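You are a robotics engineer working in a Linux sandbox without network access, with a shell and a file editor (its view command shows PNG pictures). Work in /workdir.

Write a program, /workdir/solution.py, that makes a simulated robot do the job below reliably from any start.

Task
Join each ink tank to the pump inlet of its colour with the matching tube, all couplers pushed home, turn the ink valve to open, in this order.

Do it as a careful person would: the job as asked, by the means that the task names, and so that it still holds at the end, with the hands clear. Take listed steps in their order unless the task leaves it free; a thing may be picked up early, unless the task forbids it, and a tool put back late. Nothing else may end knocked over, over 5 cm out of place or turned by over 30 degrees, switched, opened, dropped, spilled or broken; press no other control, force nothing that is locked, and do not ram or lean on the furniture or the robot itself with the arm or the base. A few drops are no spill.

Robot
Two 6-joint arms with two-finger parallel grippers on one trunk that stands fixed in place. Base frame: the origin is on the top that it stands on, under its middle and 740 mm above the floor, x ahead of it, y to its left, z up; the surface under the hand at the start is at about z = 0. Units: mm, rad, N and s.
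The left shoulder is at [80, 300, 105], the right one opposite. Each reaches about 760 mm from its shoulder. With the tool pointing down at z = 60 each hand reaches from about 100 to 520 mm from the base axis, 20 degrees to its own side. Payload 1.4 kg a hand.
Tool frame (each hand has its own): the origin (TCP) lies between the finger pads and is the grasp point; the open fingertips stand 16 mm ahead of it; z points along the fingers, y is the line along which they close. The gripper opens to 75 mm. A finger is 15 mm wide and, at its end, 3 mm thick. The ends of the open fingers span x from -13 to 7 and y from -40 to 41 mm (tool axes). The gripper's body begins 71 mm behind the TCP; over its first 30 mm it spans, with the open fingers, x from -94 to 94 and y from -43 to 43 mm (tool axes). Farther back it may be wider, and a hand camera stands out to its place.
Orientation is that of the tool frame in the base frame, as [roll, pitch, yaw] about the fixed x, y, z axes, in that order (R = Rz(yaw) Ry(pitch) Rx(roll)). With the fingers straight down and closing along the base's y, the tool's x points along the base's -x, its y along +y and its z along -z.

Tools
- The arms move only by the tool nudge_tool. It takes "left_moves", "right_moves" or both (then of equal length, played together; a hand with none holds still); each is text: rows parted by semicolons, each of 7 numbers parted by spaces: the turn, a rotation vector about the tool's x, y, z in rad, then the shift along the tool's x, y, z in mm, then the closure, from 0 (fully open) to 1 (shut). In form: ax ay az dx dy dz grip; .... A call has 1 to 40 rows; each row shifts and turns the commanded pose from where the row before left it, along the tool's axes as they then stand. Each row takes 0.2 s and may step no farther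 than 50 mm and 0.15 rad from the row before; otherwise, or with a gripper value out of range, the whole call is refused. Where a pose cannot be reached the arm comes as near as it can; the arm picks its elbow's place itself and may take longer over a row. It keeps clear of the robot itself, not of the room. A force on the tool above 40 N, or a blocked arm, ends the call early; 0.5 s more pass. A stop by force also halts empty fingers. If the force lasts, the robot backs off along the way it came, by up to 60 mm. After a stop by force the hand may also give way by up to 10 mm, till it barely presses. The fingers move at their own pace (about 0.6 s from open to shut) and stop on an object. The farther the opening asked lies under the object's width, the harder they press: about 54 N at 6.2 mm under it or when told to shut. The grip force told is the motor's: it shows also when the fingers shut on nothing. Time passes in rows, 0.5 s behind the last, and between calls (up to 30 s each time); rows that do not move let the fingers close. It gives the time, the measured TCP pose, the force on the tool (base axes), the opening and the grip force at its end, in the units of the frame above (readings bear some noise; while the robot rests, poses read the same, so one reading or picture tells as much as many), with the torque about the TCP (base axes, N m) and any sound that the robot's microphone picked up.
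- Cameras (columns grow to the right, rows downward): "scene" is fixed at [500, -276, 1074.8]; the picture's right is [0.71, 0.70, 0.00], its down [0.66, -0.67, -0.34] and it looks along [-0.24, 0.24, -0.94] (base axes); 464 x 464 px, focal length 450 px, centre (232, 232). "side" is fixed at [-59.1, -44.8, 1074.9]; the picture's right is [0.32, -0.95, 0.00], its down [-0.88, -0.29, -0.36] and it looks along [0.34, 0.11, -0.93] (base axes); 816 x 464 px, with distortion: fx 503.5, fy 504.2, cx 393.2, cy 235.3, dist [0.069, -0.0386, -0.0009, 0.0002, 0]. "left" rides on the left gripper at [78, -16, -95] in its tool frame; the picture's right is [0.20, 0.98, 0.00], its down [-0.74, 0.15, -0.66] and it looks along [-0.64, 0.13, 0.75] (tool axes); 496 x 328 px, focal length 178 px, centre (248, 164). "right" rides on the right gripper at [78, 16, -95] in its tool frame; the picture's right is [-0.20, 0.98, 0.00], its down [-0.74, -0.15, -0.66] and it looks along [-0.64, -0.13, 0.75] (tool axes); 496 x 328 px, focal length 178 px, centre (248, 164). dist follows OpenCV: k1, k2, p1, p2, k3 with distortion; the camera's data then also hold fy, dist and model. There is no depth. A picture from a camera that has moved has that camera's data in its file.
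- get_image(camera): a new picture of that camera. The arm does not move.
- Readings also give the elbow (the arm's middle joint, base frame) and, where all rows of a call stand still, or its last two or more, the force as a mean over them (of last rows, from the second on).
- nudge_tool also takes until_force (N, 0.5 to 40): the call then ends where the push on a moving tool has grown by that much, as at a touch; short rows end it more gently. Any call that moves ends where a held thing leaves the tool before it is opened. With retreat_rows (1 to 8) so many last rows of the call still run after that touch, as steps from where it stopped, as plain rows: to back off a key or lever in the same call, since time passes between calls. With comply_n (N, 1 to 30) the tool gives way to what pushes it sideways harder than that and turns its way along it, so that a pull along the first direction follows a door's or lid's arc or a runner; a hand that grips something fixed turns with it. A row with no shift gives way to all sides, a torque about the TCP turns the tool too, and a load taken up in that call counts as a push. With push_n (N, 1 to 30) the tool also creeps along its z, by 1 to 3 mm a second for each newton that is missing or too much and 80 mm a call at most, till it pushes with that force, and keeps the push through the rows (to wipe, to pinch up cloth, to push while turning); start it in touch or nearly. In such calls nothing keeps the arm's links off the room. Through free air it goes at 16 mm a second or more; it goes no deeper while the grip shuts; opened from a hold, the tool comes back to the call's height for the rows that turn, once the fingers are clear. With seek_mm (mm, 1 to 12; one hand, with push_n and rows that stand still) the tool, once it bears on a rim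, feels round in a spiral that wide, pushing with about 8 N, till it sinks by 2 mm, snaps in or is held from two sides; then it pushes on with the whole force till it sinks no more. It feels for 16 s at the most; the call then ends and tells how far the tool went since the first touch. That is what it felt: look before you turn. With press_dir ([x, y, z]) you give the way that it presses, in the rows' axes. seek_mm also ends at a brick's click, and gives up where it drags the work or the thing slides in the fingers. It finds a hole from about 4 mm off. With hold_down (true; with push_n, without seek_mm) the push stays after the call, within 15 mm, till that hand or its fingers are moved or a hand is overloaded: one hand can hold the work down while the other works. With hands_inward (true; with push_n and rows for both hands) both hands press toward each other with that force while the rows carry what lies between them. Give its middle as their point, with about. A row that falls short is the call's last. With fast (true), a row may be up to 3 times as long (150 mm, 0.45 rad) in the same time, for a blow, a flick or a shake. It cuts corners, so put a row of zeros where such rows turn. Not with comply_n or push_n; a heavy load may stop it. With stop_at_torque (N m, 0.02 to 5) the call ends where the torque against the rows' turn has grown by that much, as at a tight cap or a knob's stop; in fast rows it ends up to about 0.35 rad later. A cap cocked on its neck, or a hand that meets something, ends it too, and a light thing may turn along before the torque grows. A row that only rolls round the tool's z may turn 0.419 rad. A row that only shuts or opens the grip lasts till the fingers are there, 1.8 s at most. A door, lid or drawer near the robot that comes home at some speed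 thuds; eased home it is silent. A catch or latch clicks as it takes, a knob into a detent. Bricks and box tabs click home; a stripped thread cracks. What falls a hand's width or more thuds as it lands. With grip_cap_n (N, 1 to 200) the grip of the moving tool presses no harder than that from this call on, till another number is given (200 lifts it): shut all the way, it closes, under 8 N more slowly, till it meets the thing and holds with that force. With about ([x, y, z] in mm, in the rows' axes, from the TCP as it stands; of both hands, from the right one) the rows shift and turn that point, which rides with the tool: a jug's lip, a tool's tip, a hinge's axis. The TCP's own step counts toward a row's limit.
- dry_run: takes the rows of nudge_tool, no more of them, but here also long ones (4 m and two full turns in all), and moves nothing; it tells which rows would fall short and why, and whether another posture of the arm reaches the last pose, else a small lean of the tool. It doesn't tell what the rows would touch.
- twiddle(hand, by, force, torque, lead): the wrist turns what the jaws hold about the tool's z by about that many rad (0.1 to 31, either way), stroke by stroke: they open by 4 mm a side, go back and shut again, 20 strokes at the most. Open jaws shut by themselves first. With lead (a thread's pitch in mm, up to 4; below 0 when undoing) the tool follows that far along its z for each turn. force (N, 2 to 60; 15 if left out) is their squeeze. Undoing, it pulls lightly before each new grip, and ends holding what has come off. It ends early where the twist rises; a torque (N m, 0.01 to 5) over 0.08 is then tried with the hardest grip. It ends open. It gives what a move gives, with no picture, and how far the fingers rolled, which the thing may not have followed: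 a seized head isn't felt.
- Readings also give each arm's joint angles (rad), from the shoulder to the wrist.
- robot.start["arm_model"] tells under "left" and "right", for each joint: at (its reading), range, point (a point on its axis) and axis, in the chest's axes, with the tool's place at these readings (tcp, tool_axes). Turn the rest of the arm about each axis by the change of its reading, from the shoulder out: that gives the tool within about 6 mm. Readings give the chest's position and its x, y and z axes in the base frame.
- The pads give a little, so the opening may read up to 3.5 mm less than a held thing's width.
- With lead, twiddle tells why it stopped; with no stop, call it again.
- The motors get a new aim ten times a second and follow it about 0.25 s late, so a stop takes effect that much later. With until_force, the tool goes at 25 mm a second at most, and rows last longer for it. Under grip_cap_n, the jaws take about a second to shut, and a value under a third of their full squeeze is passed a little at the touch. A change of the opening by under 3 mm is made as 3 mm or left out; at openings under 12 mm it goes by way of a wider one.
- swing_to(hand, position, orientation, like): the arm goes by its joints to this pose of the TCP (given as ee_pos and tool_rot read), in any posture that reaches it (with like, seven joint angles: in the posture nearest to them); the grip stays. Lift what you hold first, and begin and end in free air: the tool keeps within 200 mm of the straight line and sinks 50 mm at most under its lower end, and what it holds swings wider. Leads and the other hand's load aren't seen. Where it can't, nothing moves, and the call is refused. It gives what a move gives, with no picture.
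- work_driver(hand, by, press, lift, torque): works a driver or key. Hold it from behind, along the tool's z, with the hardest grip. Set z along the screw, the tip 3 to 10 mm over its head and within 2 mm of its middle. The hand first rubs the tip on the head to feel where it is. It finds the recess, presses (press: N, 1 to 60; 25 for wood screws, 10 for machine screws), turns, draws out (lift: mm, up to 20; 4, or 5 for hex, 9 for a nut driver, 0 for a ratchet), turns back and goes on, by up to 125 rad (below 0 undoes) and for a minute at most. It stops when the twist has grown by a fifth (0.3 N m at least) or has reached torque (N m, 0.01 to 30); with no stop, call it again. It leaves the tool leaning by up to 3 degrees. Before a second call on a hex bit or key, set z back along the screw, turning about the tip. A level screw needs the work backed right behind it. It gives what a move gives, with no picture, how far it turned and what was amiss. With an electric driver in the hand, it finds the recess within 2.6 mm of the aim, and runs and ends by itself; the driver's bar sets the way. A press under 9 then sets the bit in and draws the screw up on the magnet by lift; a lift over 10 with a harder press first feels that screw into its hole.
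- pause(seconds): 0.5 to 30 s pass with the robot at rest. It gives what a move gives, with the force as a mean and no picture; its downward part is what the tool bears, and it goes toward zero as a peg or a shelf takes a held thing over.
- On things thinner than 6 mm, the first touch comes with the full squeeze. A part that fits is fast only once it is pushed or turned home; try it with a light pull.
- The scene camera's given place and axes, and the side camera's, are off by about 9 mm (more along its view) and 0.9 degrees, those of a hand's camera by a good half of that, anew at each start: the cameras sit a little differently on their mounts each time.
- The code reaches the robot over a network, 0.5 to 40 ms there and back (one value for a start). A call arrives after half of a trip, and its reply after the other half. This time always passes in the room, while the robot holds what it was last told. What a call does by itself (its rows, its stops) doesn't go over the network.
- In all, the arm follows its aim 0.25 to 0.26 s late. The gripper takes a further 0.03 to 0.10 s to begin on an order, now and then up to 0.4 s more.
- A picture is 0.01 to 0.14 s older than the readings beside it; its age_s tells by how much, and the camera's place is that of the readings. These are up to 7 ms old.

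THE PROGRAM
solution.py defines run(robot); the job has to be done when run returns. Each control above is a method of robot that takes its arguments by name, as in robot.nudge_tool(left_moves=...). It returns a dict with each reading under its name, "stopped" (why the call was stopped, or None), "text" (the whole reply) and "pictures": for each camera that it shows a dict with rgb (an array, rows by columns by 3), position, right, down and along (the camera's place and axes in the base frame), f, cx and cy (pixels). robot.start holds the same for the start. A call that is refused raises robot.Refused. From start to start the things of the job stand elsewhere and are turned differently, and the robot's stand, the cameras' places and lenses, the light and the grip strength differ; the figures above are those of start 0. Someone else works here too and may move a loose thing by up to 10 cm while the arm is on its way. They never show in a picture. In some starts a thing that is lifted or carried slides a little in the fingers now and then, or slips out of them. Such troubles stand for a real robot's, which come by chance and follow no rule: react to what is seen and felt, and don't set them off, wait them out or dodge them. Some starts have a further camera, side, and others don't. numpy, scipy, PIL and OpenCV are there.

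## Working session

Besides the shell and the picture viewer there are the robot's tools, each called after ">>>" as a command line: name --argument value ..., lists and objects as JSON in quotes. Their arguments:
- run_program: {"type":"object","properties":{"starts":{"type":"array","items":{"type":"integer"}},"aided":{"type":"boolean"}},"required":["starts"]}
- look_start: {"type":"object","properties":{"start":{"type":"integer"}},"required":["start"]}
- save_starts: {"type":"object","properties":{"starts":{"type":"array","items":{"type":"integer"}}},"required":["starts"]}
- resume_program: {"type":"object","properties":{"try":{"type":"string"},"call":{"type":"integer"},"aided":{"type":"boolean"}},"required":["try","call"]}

Start 0 reads:
t: 0.0
left_ee_pos: [304.8, 296.6, 130.7]
left_tool_rot: [-3.138, -0.016, -3.14]
left_wrist_force: [0.8, -0.1, 0.9]
left_ft_torque: [0.01, -0.03, 0.02]
left_opening: 75.0
left_finger_force: 0.1
left_joint angles: [0.009, 0.077, 0.0, 1.726, 1.354, 1.567, 0.01]
left_elbow: [100.1, 299.9, 368.1]
right_ee_pos: [305.7, -296.7, 125.6]
right_tool_rot: [3.134, -0.023, -3.133]
right_wrist_force: [0.5, -0.2, 0.0]
right_ft_torque: [-0.01, -0.02, -0.03]
right_opening: 75.0
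right_finger_force: 0.0
right_joint angles: [0.009, 0.087, 0.0, 1.737, 1.34, 1.564, 0.0]
right_elbow: [103.0, -300.1, 368.0]
chest position: [-0.0, -0.1, 105.1]
chest axes: [[1.0, 0.0, 0.0], [0.0, 1.0, 0.0], [0.0, 0.0, 1.0]]
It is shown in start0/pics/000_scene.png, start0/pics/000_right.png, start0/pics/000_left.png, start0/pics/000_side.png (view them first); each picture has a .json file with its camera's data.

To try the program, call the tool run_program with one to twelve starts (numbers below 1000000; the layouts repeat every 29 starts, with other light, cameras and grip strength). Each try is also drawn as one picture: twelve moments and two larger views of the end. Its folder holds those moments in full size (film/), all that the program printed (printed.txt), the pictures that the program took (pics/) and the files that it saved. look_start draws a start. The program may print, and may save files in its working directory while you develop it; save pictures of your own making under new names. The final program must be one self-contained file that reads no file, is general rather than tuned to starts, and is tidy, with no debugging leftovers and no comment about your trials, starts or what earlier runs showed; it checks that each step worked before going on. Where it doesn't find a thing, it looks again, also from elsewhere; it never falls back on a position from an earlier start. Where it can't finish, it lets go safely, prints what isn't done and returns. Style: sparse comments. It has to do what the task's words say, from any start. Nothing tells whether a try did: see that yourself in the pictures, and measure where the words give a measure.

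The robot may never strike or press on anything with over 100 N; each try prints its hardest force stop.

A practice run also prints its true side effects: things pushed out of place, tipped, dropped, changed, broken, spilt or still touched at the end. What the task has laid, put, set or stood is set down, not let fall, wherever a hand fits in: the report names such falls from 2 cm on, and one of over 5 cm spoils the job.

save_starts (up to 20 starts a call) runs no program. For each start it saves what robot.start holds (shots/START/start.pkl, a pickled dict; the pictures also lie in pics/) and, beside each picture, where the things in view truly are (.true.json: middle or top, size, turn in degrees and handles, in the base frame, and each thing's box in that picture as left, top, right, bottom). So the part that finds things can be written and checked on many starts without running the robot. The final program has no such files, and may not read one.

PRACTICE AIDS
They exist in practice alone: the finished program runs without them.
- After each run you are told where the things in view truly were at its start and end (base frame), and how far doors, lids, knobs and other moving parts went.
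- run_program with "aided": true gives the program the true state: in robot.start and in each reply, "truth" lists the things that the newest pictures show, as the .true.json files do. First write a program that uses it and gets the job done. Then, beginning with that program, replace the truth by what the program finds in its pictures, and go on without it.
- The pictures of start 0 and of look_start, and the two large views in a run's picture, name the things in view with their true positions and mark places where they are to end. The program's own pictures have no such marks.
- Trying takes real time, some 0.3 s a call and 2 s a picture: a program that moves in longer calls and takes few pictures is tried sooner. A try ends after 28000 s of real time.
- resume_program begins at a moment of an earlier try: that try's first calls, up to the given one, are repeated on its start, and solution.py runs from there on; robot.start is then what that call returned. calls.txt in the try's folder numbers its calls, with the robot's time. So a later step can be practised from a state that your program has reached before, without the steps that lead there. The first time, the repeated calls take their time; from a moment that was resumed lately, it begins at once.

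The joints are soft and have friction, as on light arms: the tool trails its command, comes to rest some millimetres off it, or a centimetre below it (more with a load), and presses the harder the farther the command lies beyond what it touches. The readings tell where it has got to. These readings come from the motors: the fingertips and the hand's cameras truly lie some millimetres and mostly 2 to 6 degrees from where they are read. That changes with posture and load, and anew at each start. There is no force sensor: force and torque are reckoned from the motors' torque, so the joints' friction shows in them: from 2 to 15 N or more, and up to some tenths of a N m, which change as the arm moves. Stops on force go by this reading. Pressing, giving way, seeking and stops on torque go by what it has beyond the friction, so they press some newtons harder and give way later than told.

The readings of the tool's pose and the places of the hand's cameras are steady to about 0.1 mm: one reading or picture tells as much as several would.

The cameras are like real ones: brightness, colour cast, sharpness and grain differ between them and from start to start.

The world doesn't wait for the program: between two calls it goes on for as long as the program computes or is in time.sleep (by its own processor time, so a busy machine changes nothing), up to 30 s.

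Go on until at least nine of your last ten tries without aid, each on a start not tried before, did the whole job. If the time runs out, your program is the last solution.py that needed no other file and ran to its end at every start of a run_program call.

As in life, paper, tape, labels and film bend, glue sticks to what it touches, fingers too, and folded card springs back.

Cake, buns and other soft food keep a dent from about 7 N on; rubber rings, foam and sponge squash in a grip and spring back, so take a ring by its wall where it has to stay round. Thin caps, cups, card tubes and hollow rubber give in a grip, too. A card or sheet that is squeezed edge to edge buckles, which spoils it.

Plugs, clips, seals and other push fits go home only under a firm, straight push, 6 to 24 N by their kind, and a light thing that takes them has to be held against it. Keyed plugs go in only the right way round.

```bash
cd /workdir; ls -laR . | head -50; for f in start0/pics/*.json; do echo $f; cat $f; echo; done; nproc; free -g; python3 -c "import cv2, scipy, numpy; print(cv2.__version__, scipy.__version__, numpy.__version__)"; pip list 2>/dev/null
```

```text
.:
total 16
drwxr-xr-x  4 agent agent 4096 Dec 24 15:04 .
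drwxr-xr-x 22 root  root  4096 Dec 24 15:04 ..
drwxr-xr-x  2 agent agent 4096 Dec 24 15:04 pics
drwxr-xr-x  3 agent agent 4096 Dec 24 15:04 start0

./pics:
total 8
drwxr-xr-x 2 agent agent 4096 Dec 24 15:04 .
drwxr-xr-x 4 agent agent 4096 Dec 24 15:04 ..

./start0:
total 12
drwxr-xr-x 3 agent agent 4096 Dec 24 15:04 .
drwxr-xr-x 4 agent agent 4096 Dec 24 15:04 ..
drwxr-xr-x 2 agent agent 4096 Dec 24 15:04 pics

./start0/pics:
total 1376
drwxr-xr-x 2 agent agent   4096 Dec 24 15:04 .
drwxr-xr-x 3 agent agent   4096 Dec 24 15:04 ..
-rw-r--r-- 1 agent agent    195 Jan  1  1970 000_left.json
-rw-r--r-- 1 agent agent 263853 Jan  1  1970 000_left.png
-rw-r--r-- 1 agent agent    197 Jan  1  1970 000_right.json
-rw-r--r-- 1 agent agent 258437 Jan  1  1970 000_right.png
-rw-r--r-- 1 agent agent    194 Jan  1  1970 000_scene.json
-rw-r--r-- 1 agent agent 330100 Jan  1  1970 000_scene.png
-rw-r--r-- 1 agent agent    273 Jan  1  1970 000_side.json
-rw-r--r-- 1 agent agent 520931 Jan  1  1970 000_side.png
start0/pics/000_left.json
{"position": [227.6, 280.6, 228.3], "right": [-0.2025, 0.9793, -0.0006], "down": [0.7479, 0.155, 0.6455], "along": [0.6322, 0.1303, -0.7637], "f": 177.5, "cx": 248.0, "cy": 164.0, "age_s": 0.027}
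start0/pics/000_right.json
{"position": [230.0, -281.9, 223.3], "right": [0.1963, 0.9805, 0.0026], "down": [0.7533, -0.1525, 0.6398], "along": [0.6278, -0.1235, -0.7685], "f": 177.5, "cx": 248.0, "cy": 164.0, "age_s": 0.041}
start0/pics/000_scene.json
{"position": [500.0, -276.0, 1074.8], "right": [0.7126, 0.7016, 0.0], "down": [0.6589, -0.6693, -0.3435], "along": [-0.241, 0.2448, -0.9392], "f": 449.6, "cx": 232.0, "cy": 232.0, "age_s": 0.03}
start0/pics/000_side.json
{"position": [-59.1, -44.8, 1074.9], "right": [0.3154, -0.949, 0.0], "down": [-0.8845, -0.2939, -0.3623], "along": [0.3438, 0.1142, -0.9321], "f": 503.5, "cx": 393.2, "cy": 235.3, "fy": 504.2, "dist": [0.069, -0.0386, -0.0009, 0.0002, 0], "model": "radial", "age_s": 0.039}
2
               total        used        free      shared  buff/cache   available
Mem:               3           0           3           0           0           3
Swap:              0           0           0
4.12.0 1.16.1 2.3.5
```

View /workdir/start0/pics/000_scene.png

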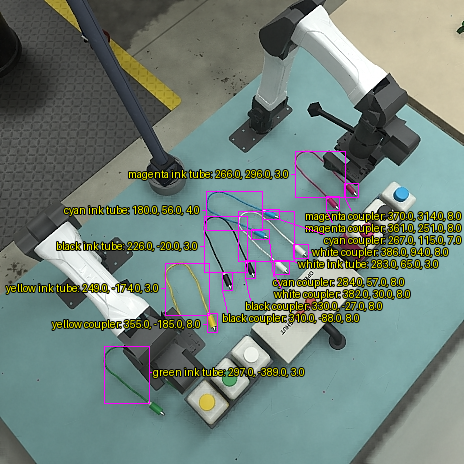

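View /workdir/start0/pics/000_side.png

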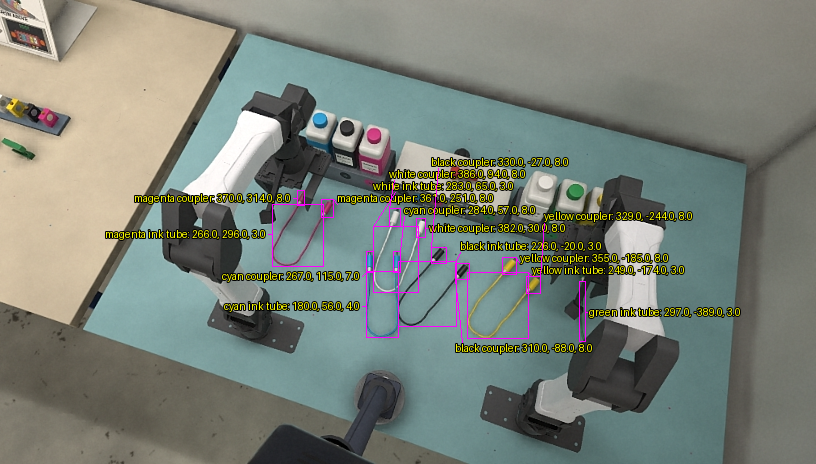

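View /workdir/start0/pics/000_left.png

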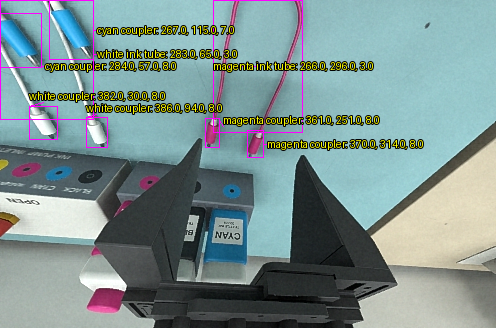

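View /workdir/start0/pics/000_right.png

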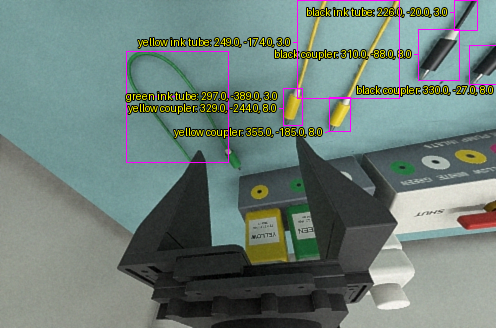

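>>> save_starts --starts '[0,1,2,3,4,5,6,7,8,9,10,11,12,13,14,15,16,17,18,19]'

```text
shots/0: start.pkl, pics/000_scene.true.json, pics/000_right.true.json, pics/000_left.true.json, pics/000_side.true.json
shots/1: start.pkl, pics/000_scene.true.json, pics/000_right.true.json, pics/000_left.true.json, pics/000_side.true.json
shots/2: start.pkl, pics/000_scene.true.json, pics/000_right.true.json, pics/000_left.true.json, pics/000_side.true.json
shots/3: start.pkl, pics/000_scene.true.json, pics/000_right.true.json, pics/000_left.true.json, pics/000_side.true.json
shots/4: start.pkl, pics/000_scene.true.json, pics/000_right.true.json, pics/000_left.true.json, pics/000_side.true.json
shots/5: start.pkl, pics/000_scene.true.json, pics/000_right.true.json, pics/000_left.true.json, pics/000_side.true.json
shots/6: start.pkl, pics/000_scene.true.json, pics/000_right.true.json, pics/000_left.true.json, pics/000_side.true.json
shots/7: start.pkl, pics/000_scene.true.json, pics/000_right.true.json, pics/000_left.true.json, pics/000_side.true.json
shots/8: start.pkl, pics/000_scene.true.json, pics/000_right.true.json, pics/000_left.true.json, pics/000_side.true.json
shots/9: start.pkl, pics/000_scene.true.json, pics/000_right.true.json, pics/000_left.true.json, pics/000_side.true.json
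shots/10: start.pkl, pics/000_scene.true.json, pics/000_right.true.json, pics/000_left.true.json, pics/000_side.true.json
shots/11: start.pkl, pics/000_scene.true.json, pics/000_right.true.json, pics/000_left.true.json, pics/000_side.true.json
shots/12: start.pkl, pics/000_scene.true.json, pics/000_right.true.json, pics/000_left.true.json, pics/000_side.true.json
shots/13: start.pkl, pics/000_scene.true.json, pics/000_right.true.json, pics/000_left.true.json, pics/000_side.true.json
shots/14: start.pkl, pics/000_scene.true.json, pics/000_right.true.json, pics/000_left.true.json, pics/000_side.true.json
shots/15: start.pkl, pics/000_scene.true.json, pics/000_right.true.json, pics/000_left.true.json, pics/000_side.true.json
shots/16: start.pkl, pics/000_scene.true.json, pics/000_right.true.json, pics/000_left.true.json, pics/000_side.true.json
shots/17: start.pkl, pics/000_scene.true.json, pics/000_right.true.json, pics/000_left.true.json, pics/000_side.true.json
shots/18: start.pkl, pics/000_scene.true.json, pics/000_right.true.json, pics/000_left.true.json, pics/000_side.true.json
shots/19: start.pkl, pics/000_scene.true.json, pics/000_right.true.json, pics/000_left.true.json, pics/000_side.true.json
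```

>>> look_start --start 1

```text
t: 0.0
left_ee_pos: [305.5, 296.5, 126.7]
left_tool_rot: [-3.136, -0.01, -3.141]
left_wrist_force: [-0.9, -0.3, 0.5]
left_ft_torque: [0.02, 0.01, 0.01]
left_opening: 75.0
left_finger_force: 0.1
left_joint angles: [0.009, 0.075, 0.0, 1.744, 1.335, 1.566, 0.009]
left_elbow: [100.0, 300.0, 368.0]
right_ee_pos: [305.6, -296.4, 125.5]
right_tool_rot: [3.131, -0.021, -3.128]
right_wrist_force: [0.1, 0.4, 0.2]
right_ft_torque: [-0.01, -0.01, -0.01]
right_opening: 75.0
right_finger_force: 0.0
right_joint angles: [0.009, 0.084, 0.0, 1.74, 1.339, 1.56, -0.005]
right_elbow: [101.9, -299.9, 368.0]
chest position: [-0.0, 0.1, 105.0]
chest axes: [[1.0, 0.0, 0.0], [0.0, 1.0, 0.0], [0.0, 0.0, 1.0]]
pictures: runs/002_start1/pics/000_scene.png, runs/002_start1/pics/000_right.png, runs/002_start1/pics/000_left.png, runs/002_start1/pics/000_side.png
```

```bash
cd /workdir; ls shots/0 shots/0/pics; cat shots/0/pics/000_scene.true.json | python3 -m json.tool --compact | head -c 12000; echo; python3 -c "
import pickle
s=pickle.load(open('shots/0/start.pkl','rb'))
for k,v in s.items():
    if k=='pictures':
        for c,p in v.items(): print(c,{a:(b if a!='rgb' else b.shape) for a,b in p.items()})
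    else: print(k,v)
"
```

```text
shots/0:
pics
start.pkl

shots/0/pics:
000_left.json
000_left.png
000_left.true.json
000_right.json
000_right.png
000_right.true.json
000_scene.json
000_scene.png
000_scene.true.json
000_side.json
000_side.png
000_side.true.json
{"time_s":0.0,"things":[{"name":"magenta ink tube","centre":[266.0,296.0,3.0],"corners":[[349.0,317.0,7.0],[214.0,327.0,2.0],[209.0,277.0,2.0],[340.0,254.0,7.0]],"top_z":7.0,"box":[295,151,345,197]},{"name":"magenta coupler","centre":[370.0,314.0,8.0],"size":[15.0,15.0,47.0],"yaw":-98.0,"tilt":90,"foot_top_z":[0.0,15.0],"box":[344,183,358,197]},{"name":"magenta coupler","centre":[361.0,251.0,8.0],"size":[15.0,15.0,47.0],"yaw":-98.0,"tilt":90,"foot_top_z":[0.0,15.0],"box":[326,196,339,210]},{"name":"cyan ink tube","centre":[180.0,56.0,4.0],"corners":[[264.0,51.0,8.0],[247.0,108.0,7.0],[119.0,61.0,2.0],[136.0,15.0,5.0]],"top_z":8.0,"box":[206,191,262,230]},{"name":"cyan coupler","centre":[267.0,115.0,7.0],"size":[15.0,15.0,47.0],"yaw":-72.0,"tilt":90,"foot_top_z":[0.0,15.0],"box":[262,209,279,219]},{"name":"cyan coupler","centre":[284.0,57.0,8.0],"size":[15.0,15.0,47.0],"yaw":-75.0,"tilt":89,"foot_top_z":[-1.0,16.0],"box":[251,229,269,239]},{"name":"white ink tube","centre":[283.0,65.0,3.0],"corners":[[365.0,95.0,7.0],[226.0,87.0,2.0],[220.0,46.0,2.0],[361.0,30.0,7.0]],"top_z":7.0,"box":[238,211,294,261]},{"name":"white coupler","centre":[386.0,94.0,8.0],"size":[15.0,15.0,47.0],"yaw":-91.0,"tilt":90,"foot_top_z":[0.0,15.0],"box":[293,244,308,258]},{"name":"white coupler","centre":[382.0,30.0,8.0],"size":[15.0,15.0,47.0],"yaw":-91.0,"tilt":90,"foot_top_z":[0.0,15.0],"box":[274,260,289,274]},{"name":"black ink tube","centre":[226.0,-20.0,3.0],"corners":[[310.0,-19.0,7.0],[178.0,19.0,2.0],[162.0,-20.0,2.0],[290.0,-80.0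,7.0]],"top_z":7.0,"box":[204,216,247,272]},{"name":"black coupler","centre":[330.0,-27.0,8.0],"size":[15.0,15.0,47.0],"yaw":-113.0,"tilt":90,"foot_top_z":[0.0,15.0],"box":[245,260,255,278]},{"name":"black coupler","centre":[310.0,-88.0,8.0],"size":[15.0,15.0,47.0],"yaw":-112.0,"tilt":90,"foot_top_z":[0.0,15.0],"box":[222,272,232,290]},{"name":"yellow ink tube","centre":[249.0,-174.0,3.0],"corners":[[335.0,-176.0,7.0],[202.0,-132.0,2.0],[185.0,-174.0,2.0],[309.0,-235.0,7.0]],"top_z":7.0,"box":[165,263,209,315]},{"name":"yellow coupler","centre":[355.0,-185.0,8.0],"size":[15.0,15.0,47.0],"yaw":-113.0,"tilt":90,"foot_top_z":[0.0,15.0],"box":[207,313,217,332]},{"name":"yellow coupler","centre":[329.0,-244.0,8.0],"size":[15.0,15.0,47.0],"yaw":-113.0,"tilt":90,"foot_top_z":[0.0,15.0]},{"name":"green ink tube","centre":[297.0,-389.0,3.0],"corners":[[381.0,-408.0,7.0],[371.0,-345.0,7.0],[237.0,-379.0,2.0],[240.0,-420.0,2.0]],"top_z":7.0,"box":[104,346,149,403]}]}

stopped None
text t: 0.0
left_ee_pos: [304.8, 296.6, 130.7]
left_tool_rot: [-3.138, -0.016, -3.14]
left_wrist_force: [0.8, -0.1, 0.9]
left_ft_torque: [0.01, -0.03, 0.02]
left_opening: 75.0
left_finger_force: 0.1
left_joint angles: [0.009, 0.077, 0.0, 1.726, 1.354, 1.567, 0.01]
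left_elbow: [100.1, 299.9, 368.1]
right_ee_pos: [305.7, -296.7, 125.6]
right_tool_rot: [3.134, -0.023, -3.133]
right_wrist_force: [0.5, -0.2, 0.0]
right_ft_torque: [-0.01, -0.02, -0.03]
right_opening: 75.0
right_finger_force: 0.0
right_joint angles: [0.009, 0.087, 0.0, 1.737, 1.34, 1.564, 0.0]
right_elbow: [103.0, -300.1, 368.0]
chest position: [-0.0, -0.1, 105.1]
chest axes: [[1.0, 0.0, 0.0], [0.0, 1.0, 0.0], [0.0, 0.0, 1.0]]
t 0.0
left_ee_pos [304.8, 296.6, 130.7]
left_tool_rot [-3.138, -0.016, -3.14]
left_wrist_force [0.8, -0.1, 0.9]
left_ft_torque [0.01, -0.03, 0.02]
left_opening 75.0
left_finger_force 0.1
left_joint angles [0.009, 0.077, 0.0, 1.726, 1.354, 1.567, 0.01]
left_elbow [100.1, 299.9, 368.1]
right_ee_pos [305.7, -296.7, 125.6]
right_tool_rot [3.134, -0.023, -3.133]
right_wrist_force [0.5, -0.2, 0.0]
right_ft_torque [-0.01, -0.02, -0.03]
right_opening 75.0
right_finger_force 0.0
right_joint angles [0.009, 0.087, 0.0, 1.737, 1.34, 1.564, 0.0]
right_elbow [103.0, -300.1, 368.0]
chest position [-0.0, -0.1, 105.1]
chest axes [[1.0, 0.0, 0.0], [0.0, 1.0, 0.0], [0.0, 0.0, 1.0]]
scene {'position': array([ 500. , -276. , 1074.8]), 'right': array([0.7126, 0.7016, 0.    ]), 'down': array([ 0.6589, -0.6693, -0.3435]), 'along': array([-0.241 ,  0.2448, -0.9392]), 'f': 449.6, 'cx': 232.0, 'cy': 232.0, 'age_s': 0.03, 'rgb': (464, 464, 3)}
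right {'position': array([ 230. , -281.9,  223.3]), 'right': array([0.1963, 0.9805, 0.0026]), 'down': array([ 0.7533, -0.1525,  0.6398]), 'along': array([ 0.6278, -0.1235, -0.7685]), 'f': 177.5, 'cx': 248.0, 'cy': 164.0, 'age_s': 0.041, 'rgb': (328, 496, 3)}
left {'position': array([227.6, 280.6, 228.3]), 'right': array([-2.025e-01,  9.793e-01, -6.000e-04]), 'down': array([0.7479, 0.155 , 0.6455]), 'along': array([ 0.6322,  0.1303, -0.7637]), 'f': 177.5, 'cx': 248.0, 'cy': 164.0, 'age_s': 0.027, 'rgb': (328, 496, 3)}
side {'position': array([ -59.1,  -44.8, 1074.9]), 'right': array([ 0.3154, -0.949 ,  0.    ]), 'down': array([-0.8845, -0.2939, -0.3623]), 'along': array([ 0.3438,  0.1142, -0.9321]), 'f': 503.5, 'cx': 393.2, 'cy': 235.3, 'fy': 504.2, 'dist': array([ 0.069 , -0.0386, -0.0009,  0.0002,  0.    ]), 'model': 'radial', 'age_s': 0.039, 'rgb': (464, 816, 3)}
arm_model {'left': {'at': [0.0096, 0.07627, 0.0, 1.72578, 1.35455, 1.56696, 0.01117], 'range': [[-2.58309, 3.01942], [-1.53589, 2.05949], [0.0, 0.0], [0.03491, 3.05433], [-1.53589, 1.53589], [0.03491, 3.10669], [-2.05949, 2.05949]], 'point': [[60.0, 300.0, -40.9], [80.0, 299.8, 0.0], [80.0, 299.8, 0.0], [100.1, 299.6, 263.3], [352.4, 297.2, 265.5], [390.7, 296.8, 190.9], [350.7, 297.1, 156.2]], 'axis': [[0.0, 0.0, -1.0], [0.0095, 1.0, 0.0], [0.0, 0.0, 0.0], [0.0095, 1.0, 0.0], [0.0095, 1.0, 0.0], [0.9998, -0.0095, -0.0151], [0.0151, 0.0036, 0.9999]], 'slides': [False, False, False, False, False, False, False], 'tcp': [304.7, 296.5, 25.9], 'tool_axes': [[-0.9999, -0.0016, 0.0151], [-0.0017, 1.0, -0.0036], [-0.0151, -0.0036, -0.9999]]}, 'right': {'at': [0.0089, 0.08639, 0.0, 1.7373, 1.33989, 1.56382, 0.0], 'range': [[-2.58309, 3.01942], [-1.53589, 2.05949], [0.0, 0.0], [0.03491, 3.05433], [-1.53589, 1.53589], [0.03491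, 3.10669], [-2.05949, 2.05949]], 'point': [[60.0, -300.0, -40.9], [80.0, -299.8, 0.0], [80.0, -299.8, 0.0], [102.8, -299.6, 263.0], [355.0, -297.4, 259.8], [392.9, -297.1, 185.0], [352.6, -297.2, 150.6]], 'axis': [[0.0, 0.0, 1.0], [-0.0088, 1.0, 0.0], [0.0, 0.0, 0.0], [-0.0088, 1.0, 0.0], [-0.0088, 1.0, 0.0], [-0.9997, -0.0088, 0.0219], [-0.022, 0.0067, -0.9997]], 'slides': [False, False, False, False, False, False, False], 'tcp': [305.7, -296.7, 20.6], 'tool_axes': [[-0.9997, -0.0089, 0.0219], [-0.0087, 0.9999, 0.0069], [-0.022, 0.0067, -0.9997]]}}
```

>>> save_starts --starts '[20,21,22,23,24,25,26,27,28]'

```text
shots/20: start.pkl, pics/000_scene.true.json, pics/000_right.true.json, pics/000_left.true.json, pics/000_side.true.json
shots/21: start.pkl, pics/000_scene.true.json, pics/000_right.true.json, pics/000_left.true.json, pics/000_side.true.json
shots/22: start.pkl, pics/000_scene.true.json, pics/000_right.true.json, pics/000_left.true.json, pics/000_side.true.json
shots/23: start.pkl, pics/000_scene.true.json, pics/000_right.true.json, pics/000_left.true.json, pics/000_side.true.json
shots/24: start.pkl, pics/000_scene.true.json, pics/000_right.true.json, pics/000_left.true.json, pics/000_side.true.json
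shots/25: start.pkl, pics/000_scene.true.json, pics/000_right.true.json, pics/000_left.true.json, pics/000_side.true.json
shots/26: start.pkl, pics/000_scene.true.json, pics/000_right.true.json, pics/000_left.true.json, pics/000_side.true.json
shots/27: start.pkl, pics/000_scene.true.json, pics/000_right.true.json, pics/000_left.true.json, pics/000_side.true.json
shots/28: start.pkl, pics/000_scene.true.json, pics/000_right.true.json, pics/000_left.true.json, pics/000_side.true.json
```

```bash
cd /workdir; mkdir -p v; cat > mont.py <<'E'
import cv2,sys,numpy as np
def mont(ims,cols,out):
    h=max(i.shape[0] for i in ims); w=max(i.shape[1] for i in ims)
    rows=(len(ims)+cols-1)//cols
    M=np.zeros((rows*h,cols*w,3),np.uint8)
    for k,i in enumerate(ims):
        M[k//cols*h:k//cols*h+i.shape[0],k%cols*w:k%cols*w+i.shape[1]]=i
    cv2.imwrite(out,M)
E
python3 -c "
from mont import *
import os
for a,b in((0,12),(12,24)):
  ims=[]
  for s in range(a,b):
    i=cv2.imread(f'shots/{s}/pics/000_scene.png'); cv2.putText(i,str(s),(5,25),0,0.8,(0,0,255),2); ims.append(i)
  mont(ims,4,f'v/sc{a}.png')
i=cv2.imread('shots/0/pics/000_side.png'); cv2.imwrite('v/a.png',cv2.resize(i[80:360,240:680],None,fx=3.5,fy=3.5,interpolation=cv2.INTER_CUBIC))
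"
python3 - <<'E'
import json,glob
names={}
for s in range(29):
    seen={}
    for f in glob.glob(f'/workdir/shots/{s}/pics/*.true.json'):
        for t in json.load(open(f))['things']:
            seen[(t['name'],tuple(t.get('centre',t.get('top',[]))))]=t
    print(s,len(glob.glob(f'/workdir/shots/{s}/pics/*.true.json')),sorted(set(k[0] for k in seen)))
E
```

```text
0 4 ['black coupler', 'black ink tube', 'cyan coupler', 'cyan ink tube', 'green ink tube', 'magenta coupler', 'magenta ink tube', 'white coupler', 'white ink tube', 'yellow coupler', 'yellow ink tube']
1 4 ['black coupler', 'black ink tube', 'cyan coupler', 'cyan ink tube', 'green ink tube', 'magenta coupler', 'magenta ink tube', 'white coupler', 'white ink tube', 'yellow coupler', 'yellow ink tube']
2 4 ['black coupler', 'black ink tube', 'cyan coupler', 'cyan ink tube', 'green ink tube', 'magenta coupler', 'magenta ink tube', 'white coupler', 'white ink tube', 'yellow coupler', 'yellow ink tube']
3 4 ['black coupler', 'black ink tube', 'cyan coupler', 'cyan ink tube', 'green ink tube', 'magenta coupler', 'magenta ink tube', 'white coupler', 'white ink tube', 'yellow coupler', 'yellow ink tube']
4 4 ['black coupler', 'black ink tube', 'cyan coupler', 'cyan ink tube', 'green ink tube', 'magenta coupler', 'magenta ink tube', 'white coupler', 'white ink tube', 'yellow coupler', 'yellow ink tube']
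5 4 ['black coupler', 'black ink tube', 'cyan coupler', 'cyan ink tube', 'green ink tube', 'magenta coupler', 'magenta ink tube', 'white coupler', 'white ink tube', 'yellow coupler', 'yellow ink tube']
6 4 ['black coupler', 'black ink tube', 'cyan coupler', 'cyan ink tube', 'green ink tube', 'magenta coupler', 'magenta ink tube', 'white coupler', 'white ink tube', 'yellow coupler', 'yellow ink tube']
7 4 ['black coupler', 'black ink tube', 'cyan coupler', 'cyan ink tube', 'green ink tube', 'magenta coupler', 'magenta ink tube', 'white coupler', 'white ink tube', 'yellow coupler', 'yellow ink tube']
8 4 ['black coupler', 'black ink tube', 'cyan coupler', 'cyan ink tube', 'green ink tube', 'magenta coupler', 'magenta ink tube', 'white coupler', 'white ink tube', 'yellow coupler', 'yellow ink tube']
9 4 ['black coupler', 'black ink tube', 'cyan coupler', 'cyan ink tube', 'green ink tube', 'magenta coupler', 'magenta ink tube', 'white coupler', 'white ink tube', 'yellow coupler', 'yellow ink tube']
10 4 ['black coupler', 'black ink tube', 'cyan coupler', 'cyan ink tube', 'green ink tube', 'magenta coupler', 'magenta ink tube', 'white coupler', 'white ink tube', 'yellow coupler', 'yellow ink tube']
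11 4 ['black coupler', 'black ink tube', 'cyan coupler', 'cyan ink tube', 'green ink tube', 'magenta coupler', 'magenta ink tube', 'white coupler', 'white ink tube', 'yellow coupler', 'yellow ink tube']
12 4 ['black coupler', 'black ink tube', 'cyan coupler', 'cyan ink tube', 'green ink tube', 'magenta coupler', 'magenta ink tube', 'white coupler', 'white ink tube', 'yellow coupler', 'yellow ink tube']
13 4 ['black coupler', 'black ink tube', 'cyan coupler', 'cyan ink tube', 'green ink tube', 'magenta coupler', 'magenta ink tube', 'white coupler', 'white ink tube', 'yellow coupler', 'yellow ink tube']
14 4 ['black coupler', 'black ink tube', 'cyan coupler', 'cyan ink tube', 'green ink tube', 'magenta coupler', 'magenta ink tube', 'white coupler', 'white ink tube', 'yellow coupler', 'yellow ink tube']
15 4 ['black coupler', 'black ink tube', 'cyan coupler', 'cyan ink tube', 'green ink tube', 'magenta coupler', 'magenta ink tube', 'white coupler', 'white ink tube', 'yellow coupler', 'yellow ink tube']
16 4 ['black coupler', 'black ink tube', 'cyan coupler', 'cyan ink tube', 'green ink tube', 'magenta coupler', 'magenta ink tube', 'white coupler', 'white ink tube', 'yellow coupler', 'yellow ink tube']
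17 4 ['black coupler', 'black ink tube', 'cyan coupler', 'cyan ink tube', 'green ink tube', 'magenta coupler', 'magenta ink tube', 'white coupler', 'white ink tube', 'yellow coupler', 'yellow ink tube']
18 4 ['black coupler', 'black ink tube', 'cyan coupler', 'cyan ink tube', 'green ink tube', 'magenta coupler', 'magenta ink tube', 'white coupler', 'white ink tube', 'yellow coupler', 'yellow ink tube']
19 4 ['black coupler', 'black ink tube', 'cyan coupler', 'cyan ink tube', 'green ink tube', 'magenta coupler', 'magenta ink tube', 'white coupler', 'white ink tube', 'yellow coupler', 'yellow ink tube']
20 4 ['black coupler', 'black ink tube', 'cyan coupler', 'cyan ink tube', 'green ink tube', 'magenta coupler', 'magenta ink tube', 'white coupler', 'white ink tube', 'yellow coupler', 'yellow ink tube']
21 4 ['black coupler', 'black ink tube', 'cyan coupler', 'cyan ink tube', 'green ink tube', 'magenta coupler', 'magenta ink tube', 'white coupler', 'white ink tube', 'yellow coupler', 'yellow ink tube']
22 4 ['black coupler', 'black ink tube', 'cyan coupler', 'cyan ink tube', 'green ink tube', 'magenta coupler', 'magenta ink tube', 'white coupler', 'white ink tube', 'yellow coupler', 'yellow ink tube']
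23 4 ['black coupler', 'black ink tube', 'cyan coupler', 'cyan ink tube', 'green ink tube', 'magenta coupler', 'magenta ink tube', 'white coupler', 'white ink tube', 'yellow coupler', 'yellow ink tube']
24 4 ['black coupler', 'black ink tube', 'cyan coupler', 'cyan ink tube', 'green ink tube', 'magenta coupler', 'magenta ink tube', 'white coupler', 'white ink tube', 'yellow coupler', 'yellow ink tube']
25 4 ['black coupler', 'black ink tube', 'cyan coupler', 'cyan ink tube', 'green ink tube', 'magenta coupler', 'magenta ink tube', 'white coupler', 'white ink tube', 'yellow coupler', 'yellow ink tube']
26 4 ['black coupler', 'black ink tube', 'cyan coupler', 'cyan ink tube', 'green ink tube', 'magenta coupler', 'magenta ink tube', 'white coupler', 'white ink tube', 'yellow coupler', 'yellow ink tube']
27 4 ['black coupler', 'black ink tube', 'cyan coupler', 'cyan ink tube', 'green ink tube', 'magenta coupler', 'magenta ink tube', 'white coupler', 'white ink tube', 'yellow coupler', 'yellow ink tube']
28 4 ['black coupler', 'black ink tube', 'cyan coupler', 'cyan ink tube', 'green ink tube', 'magenta coupler', 'magenta ink tube', 'white coupler', 'white ink tube', 'yellow coupler', 'yellow ink tube']
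```

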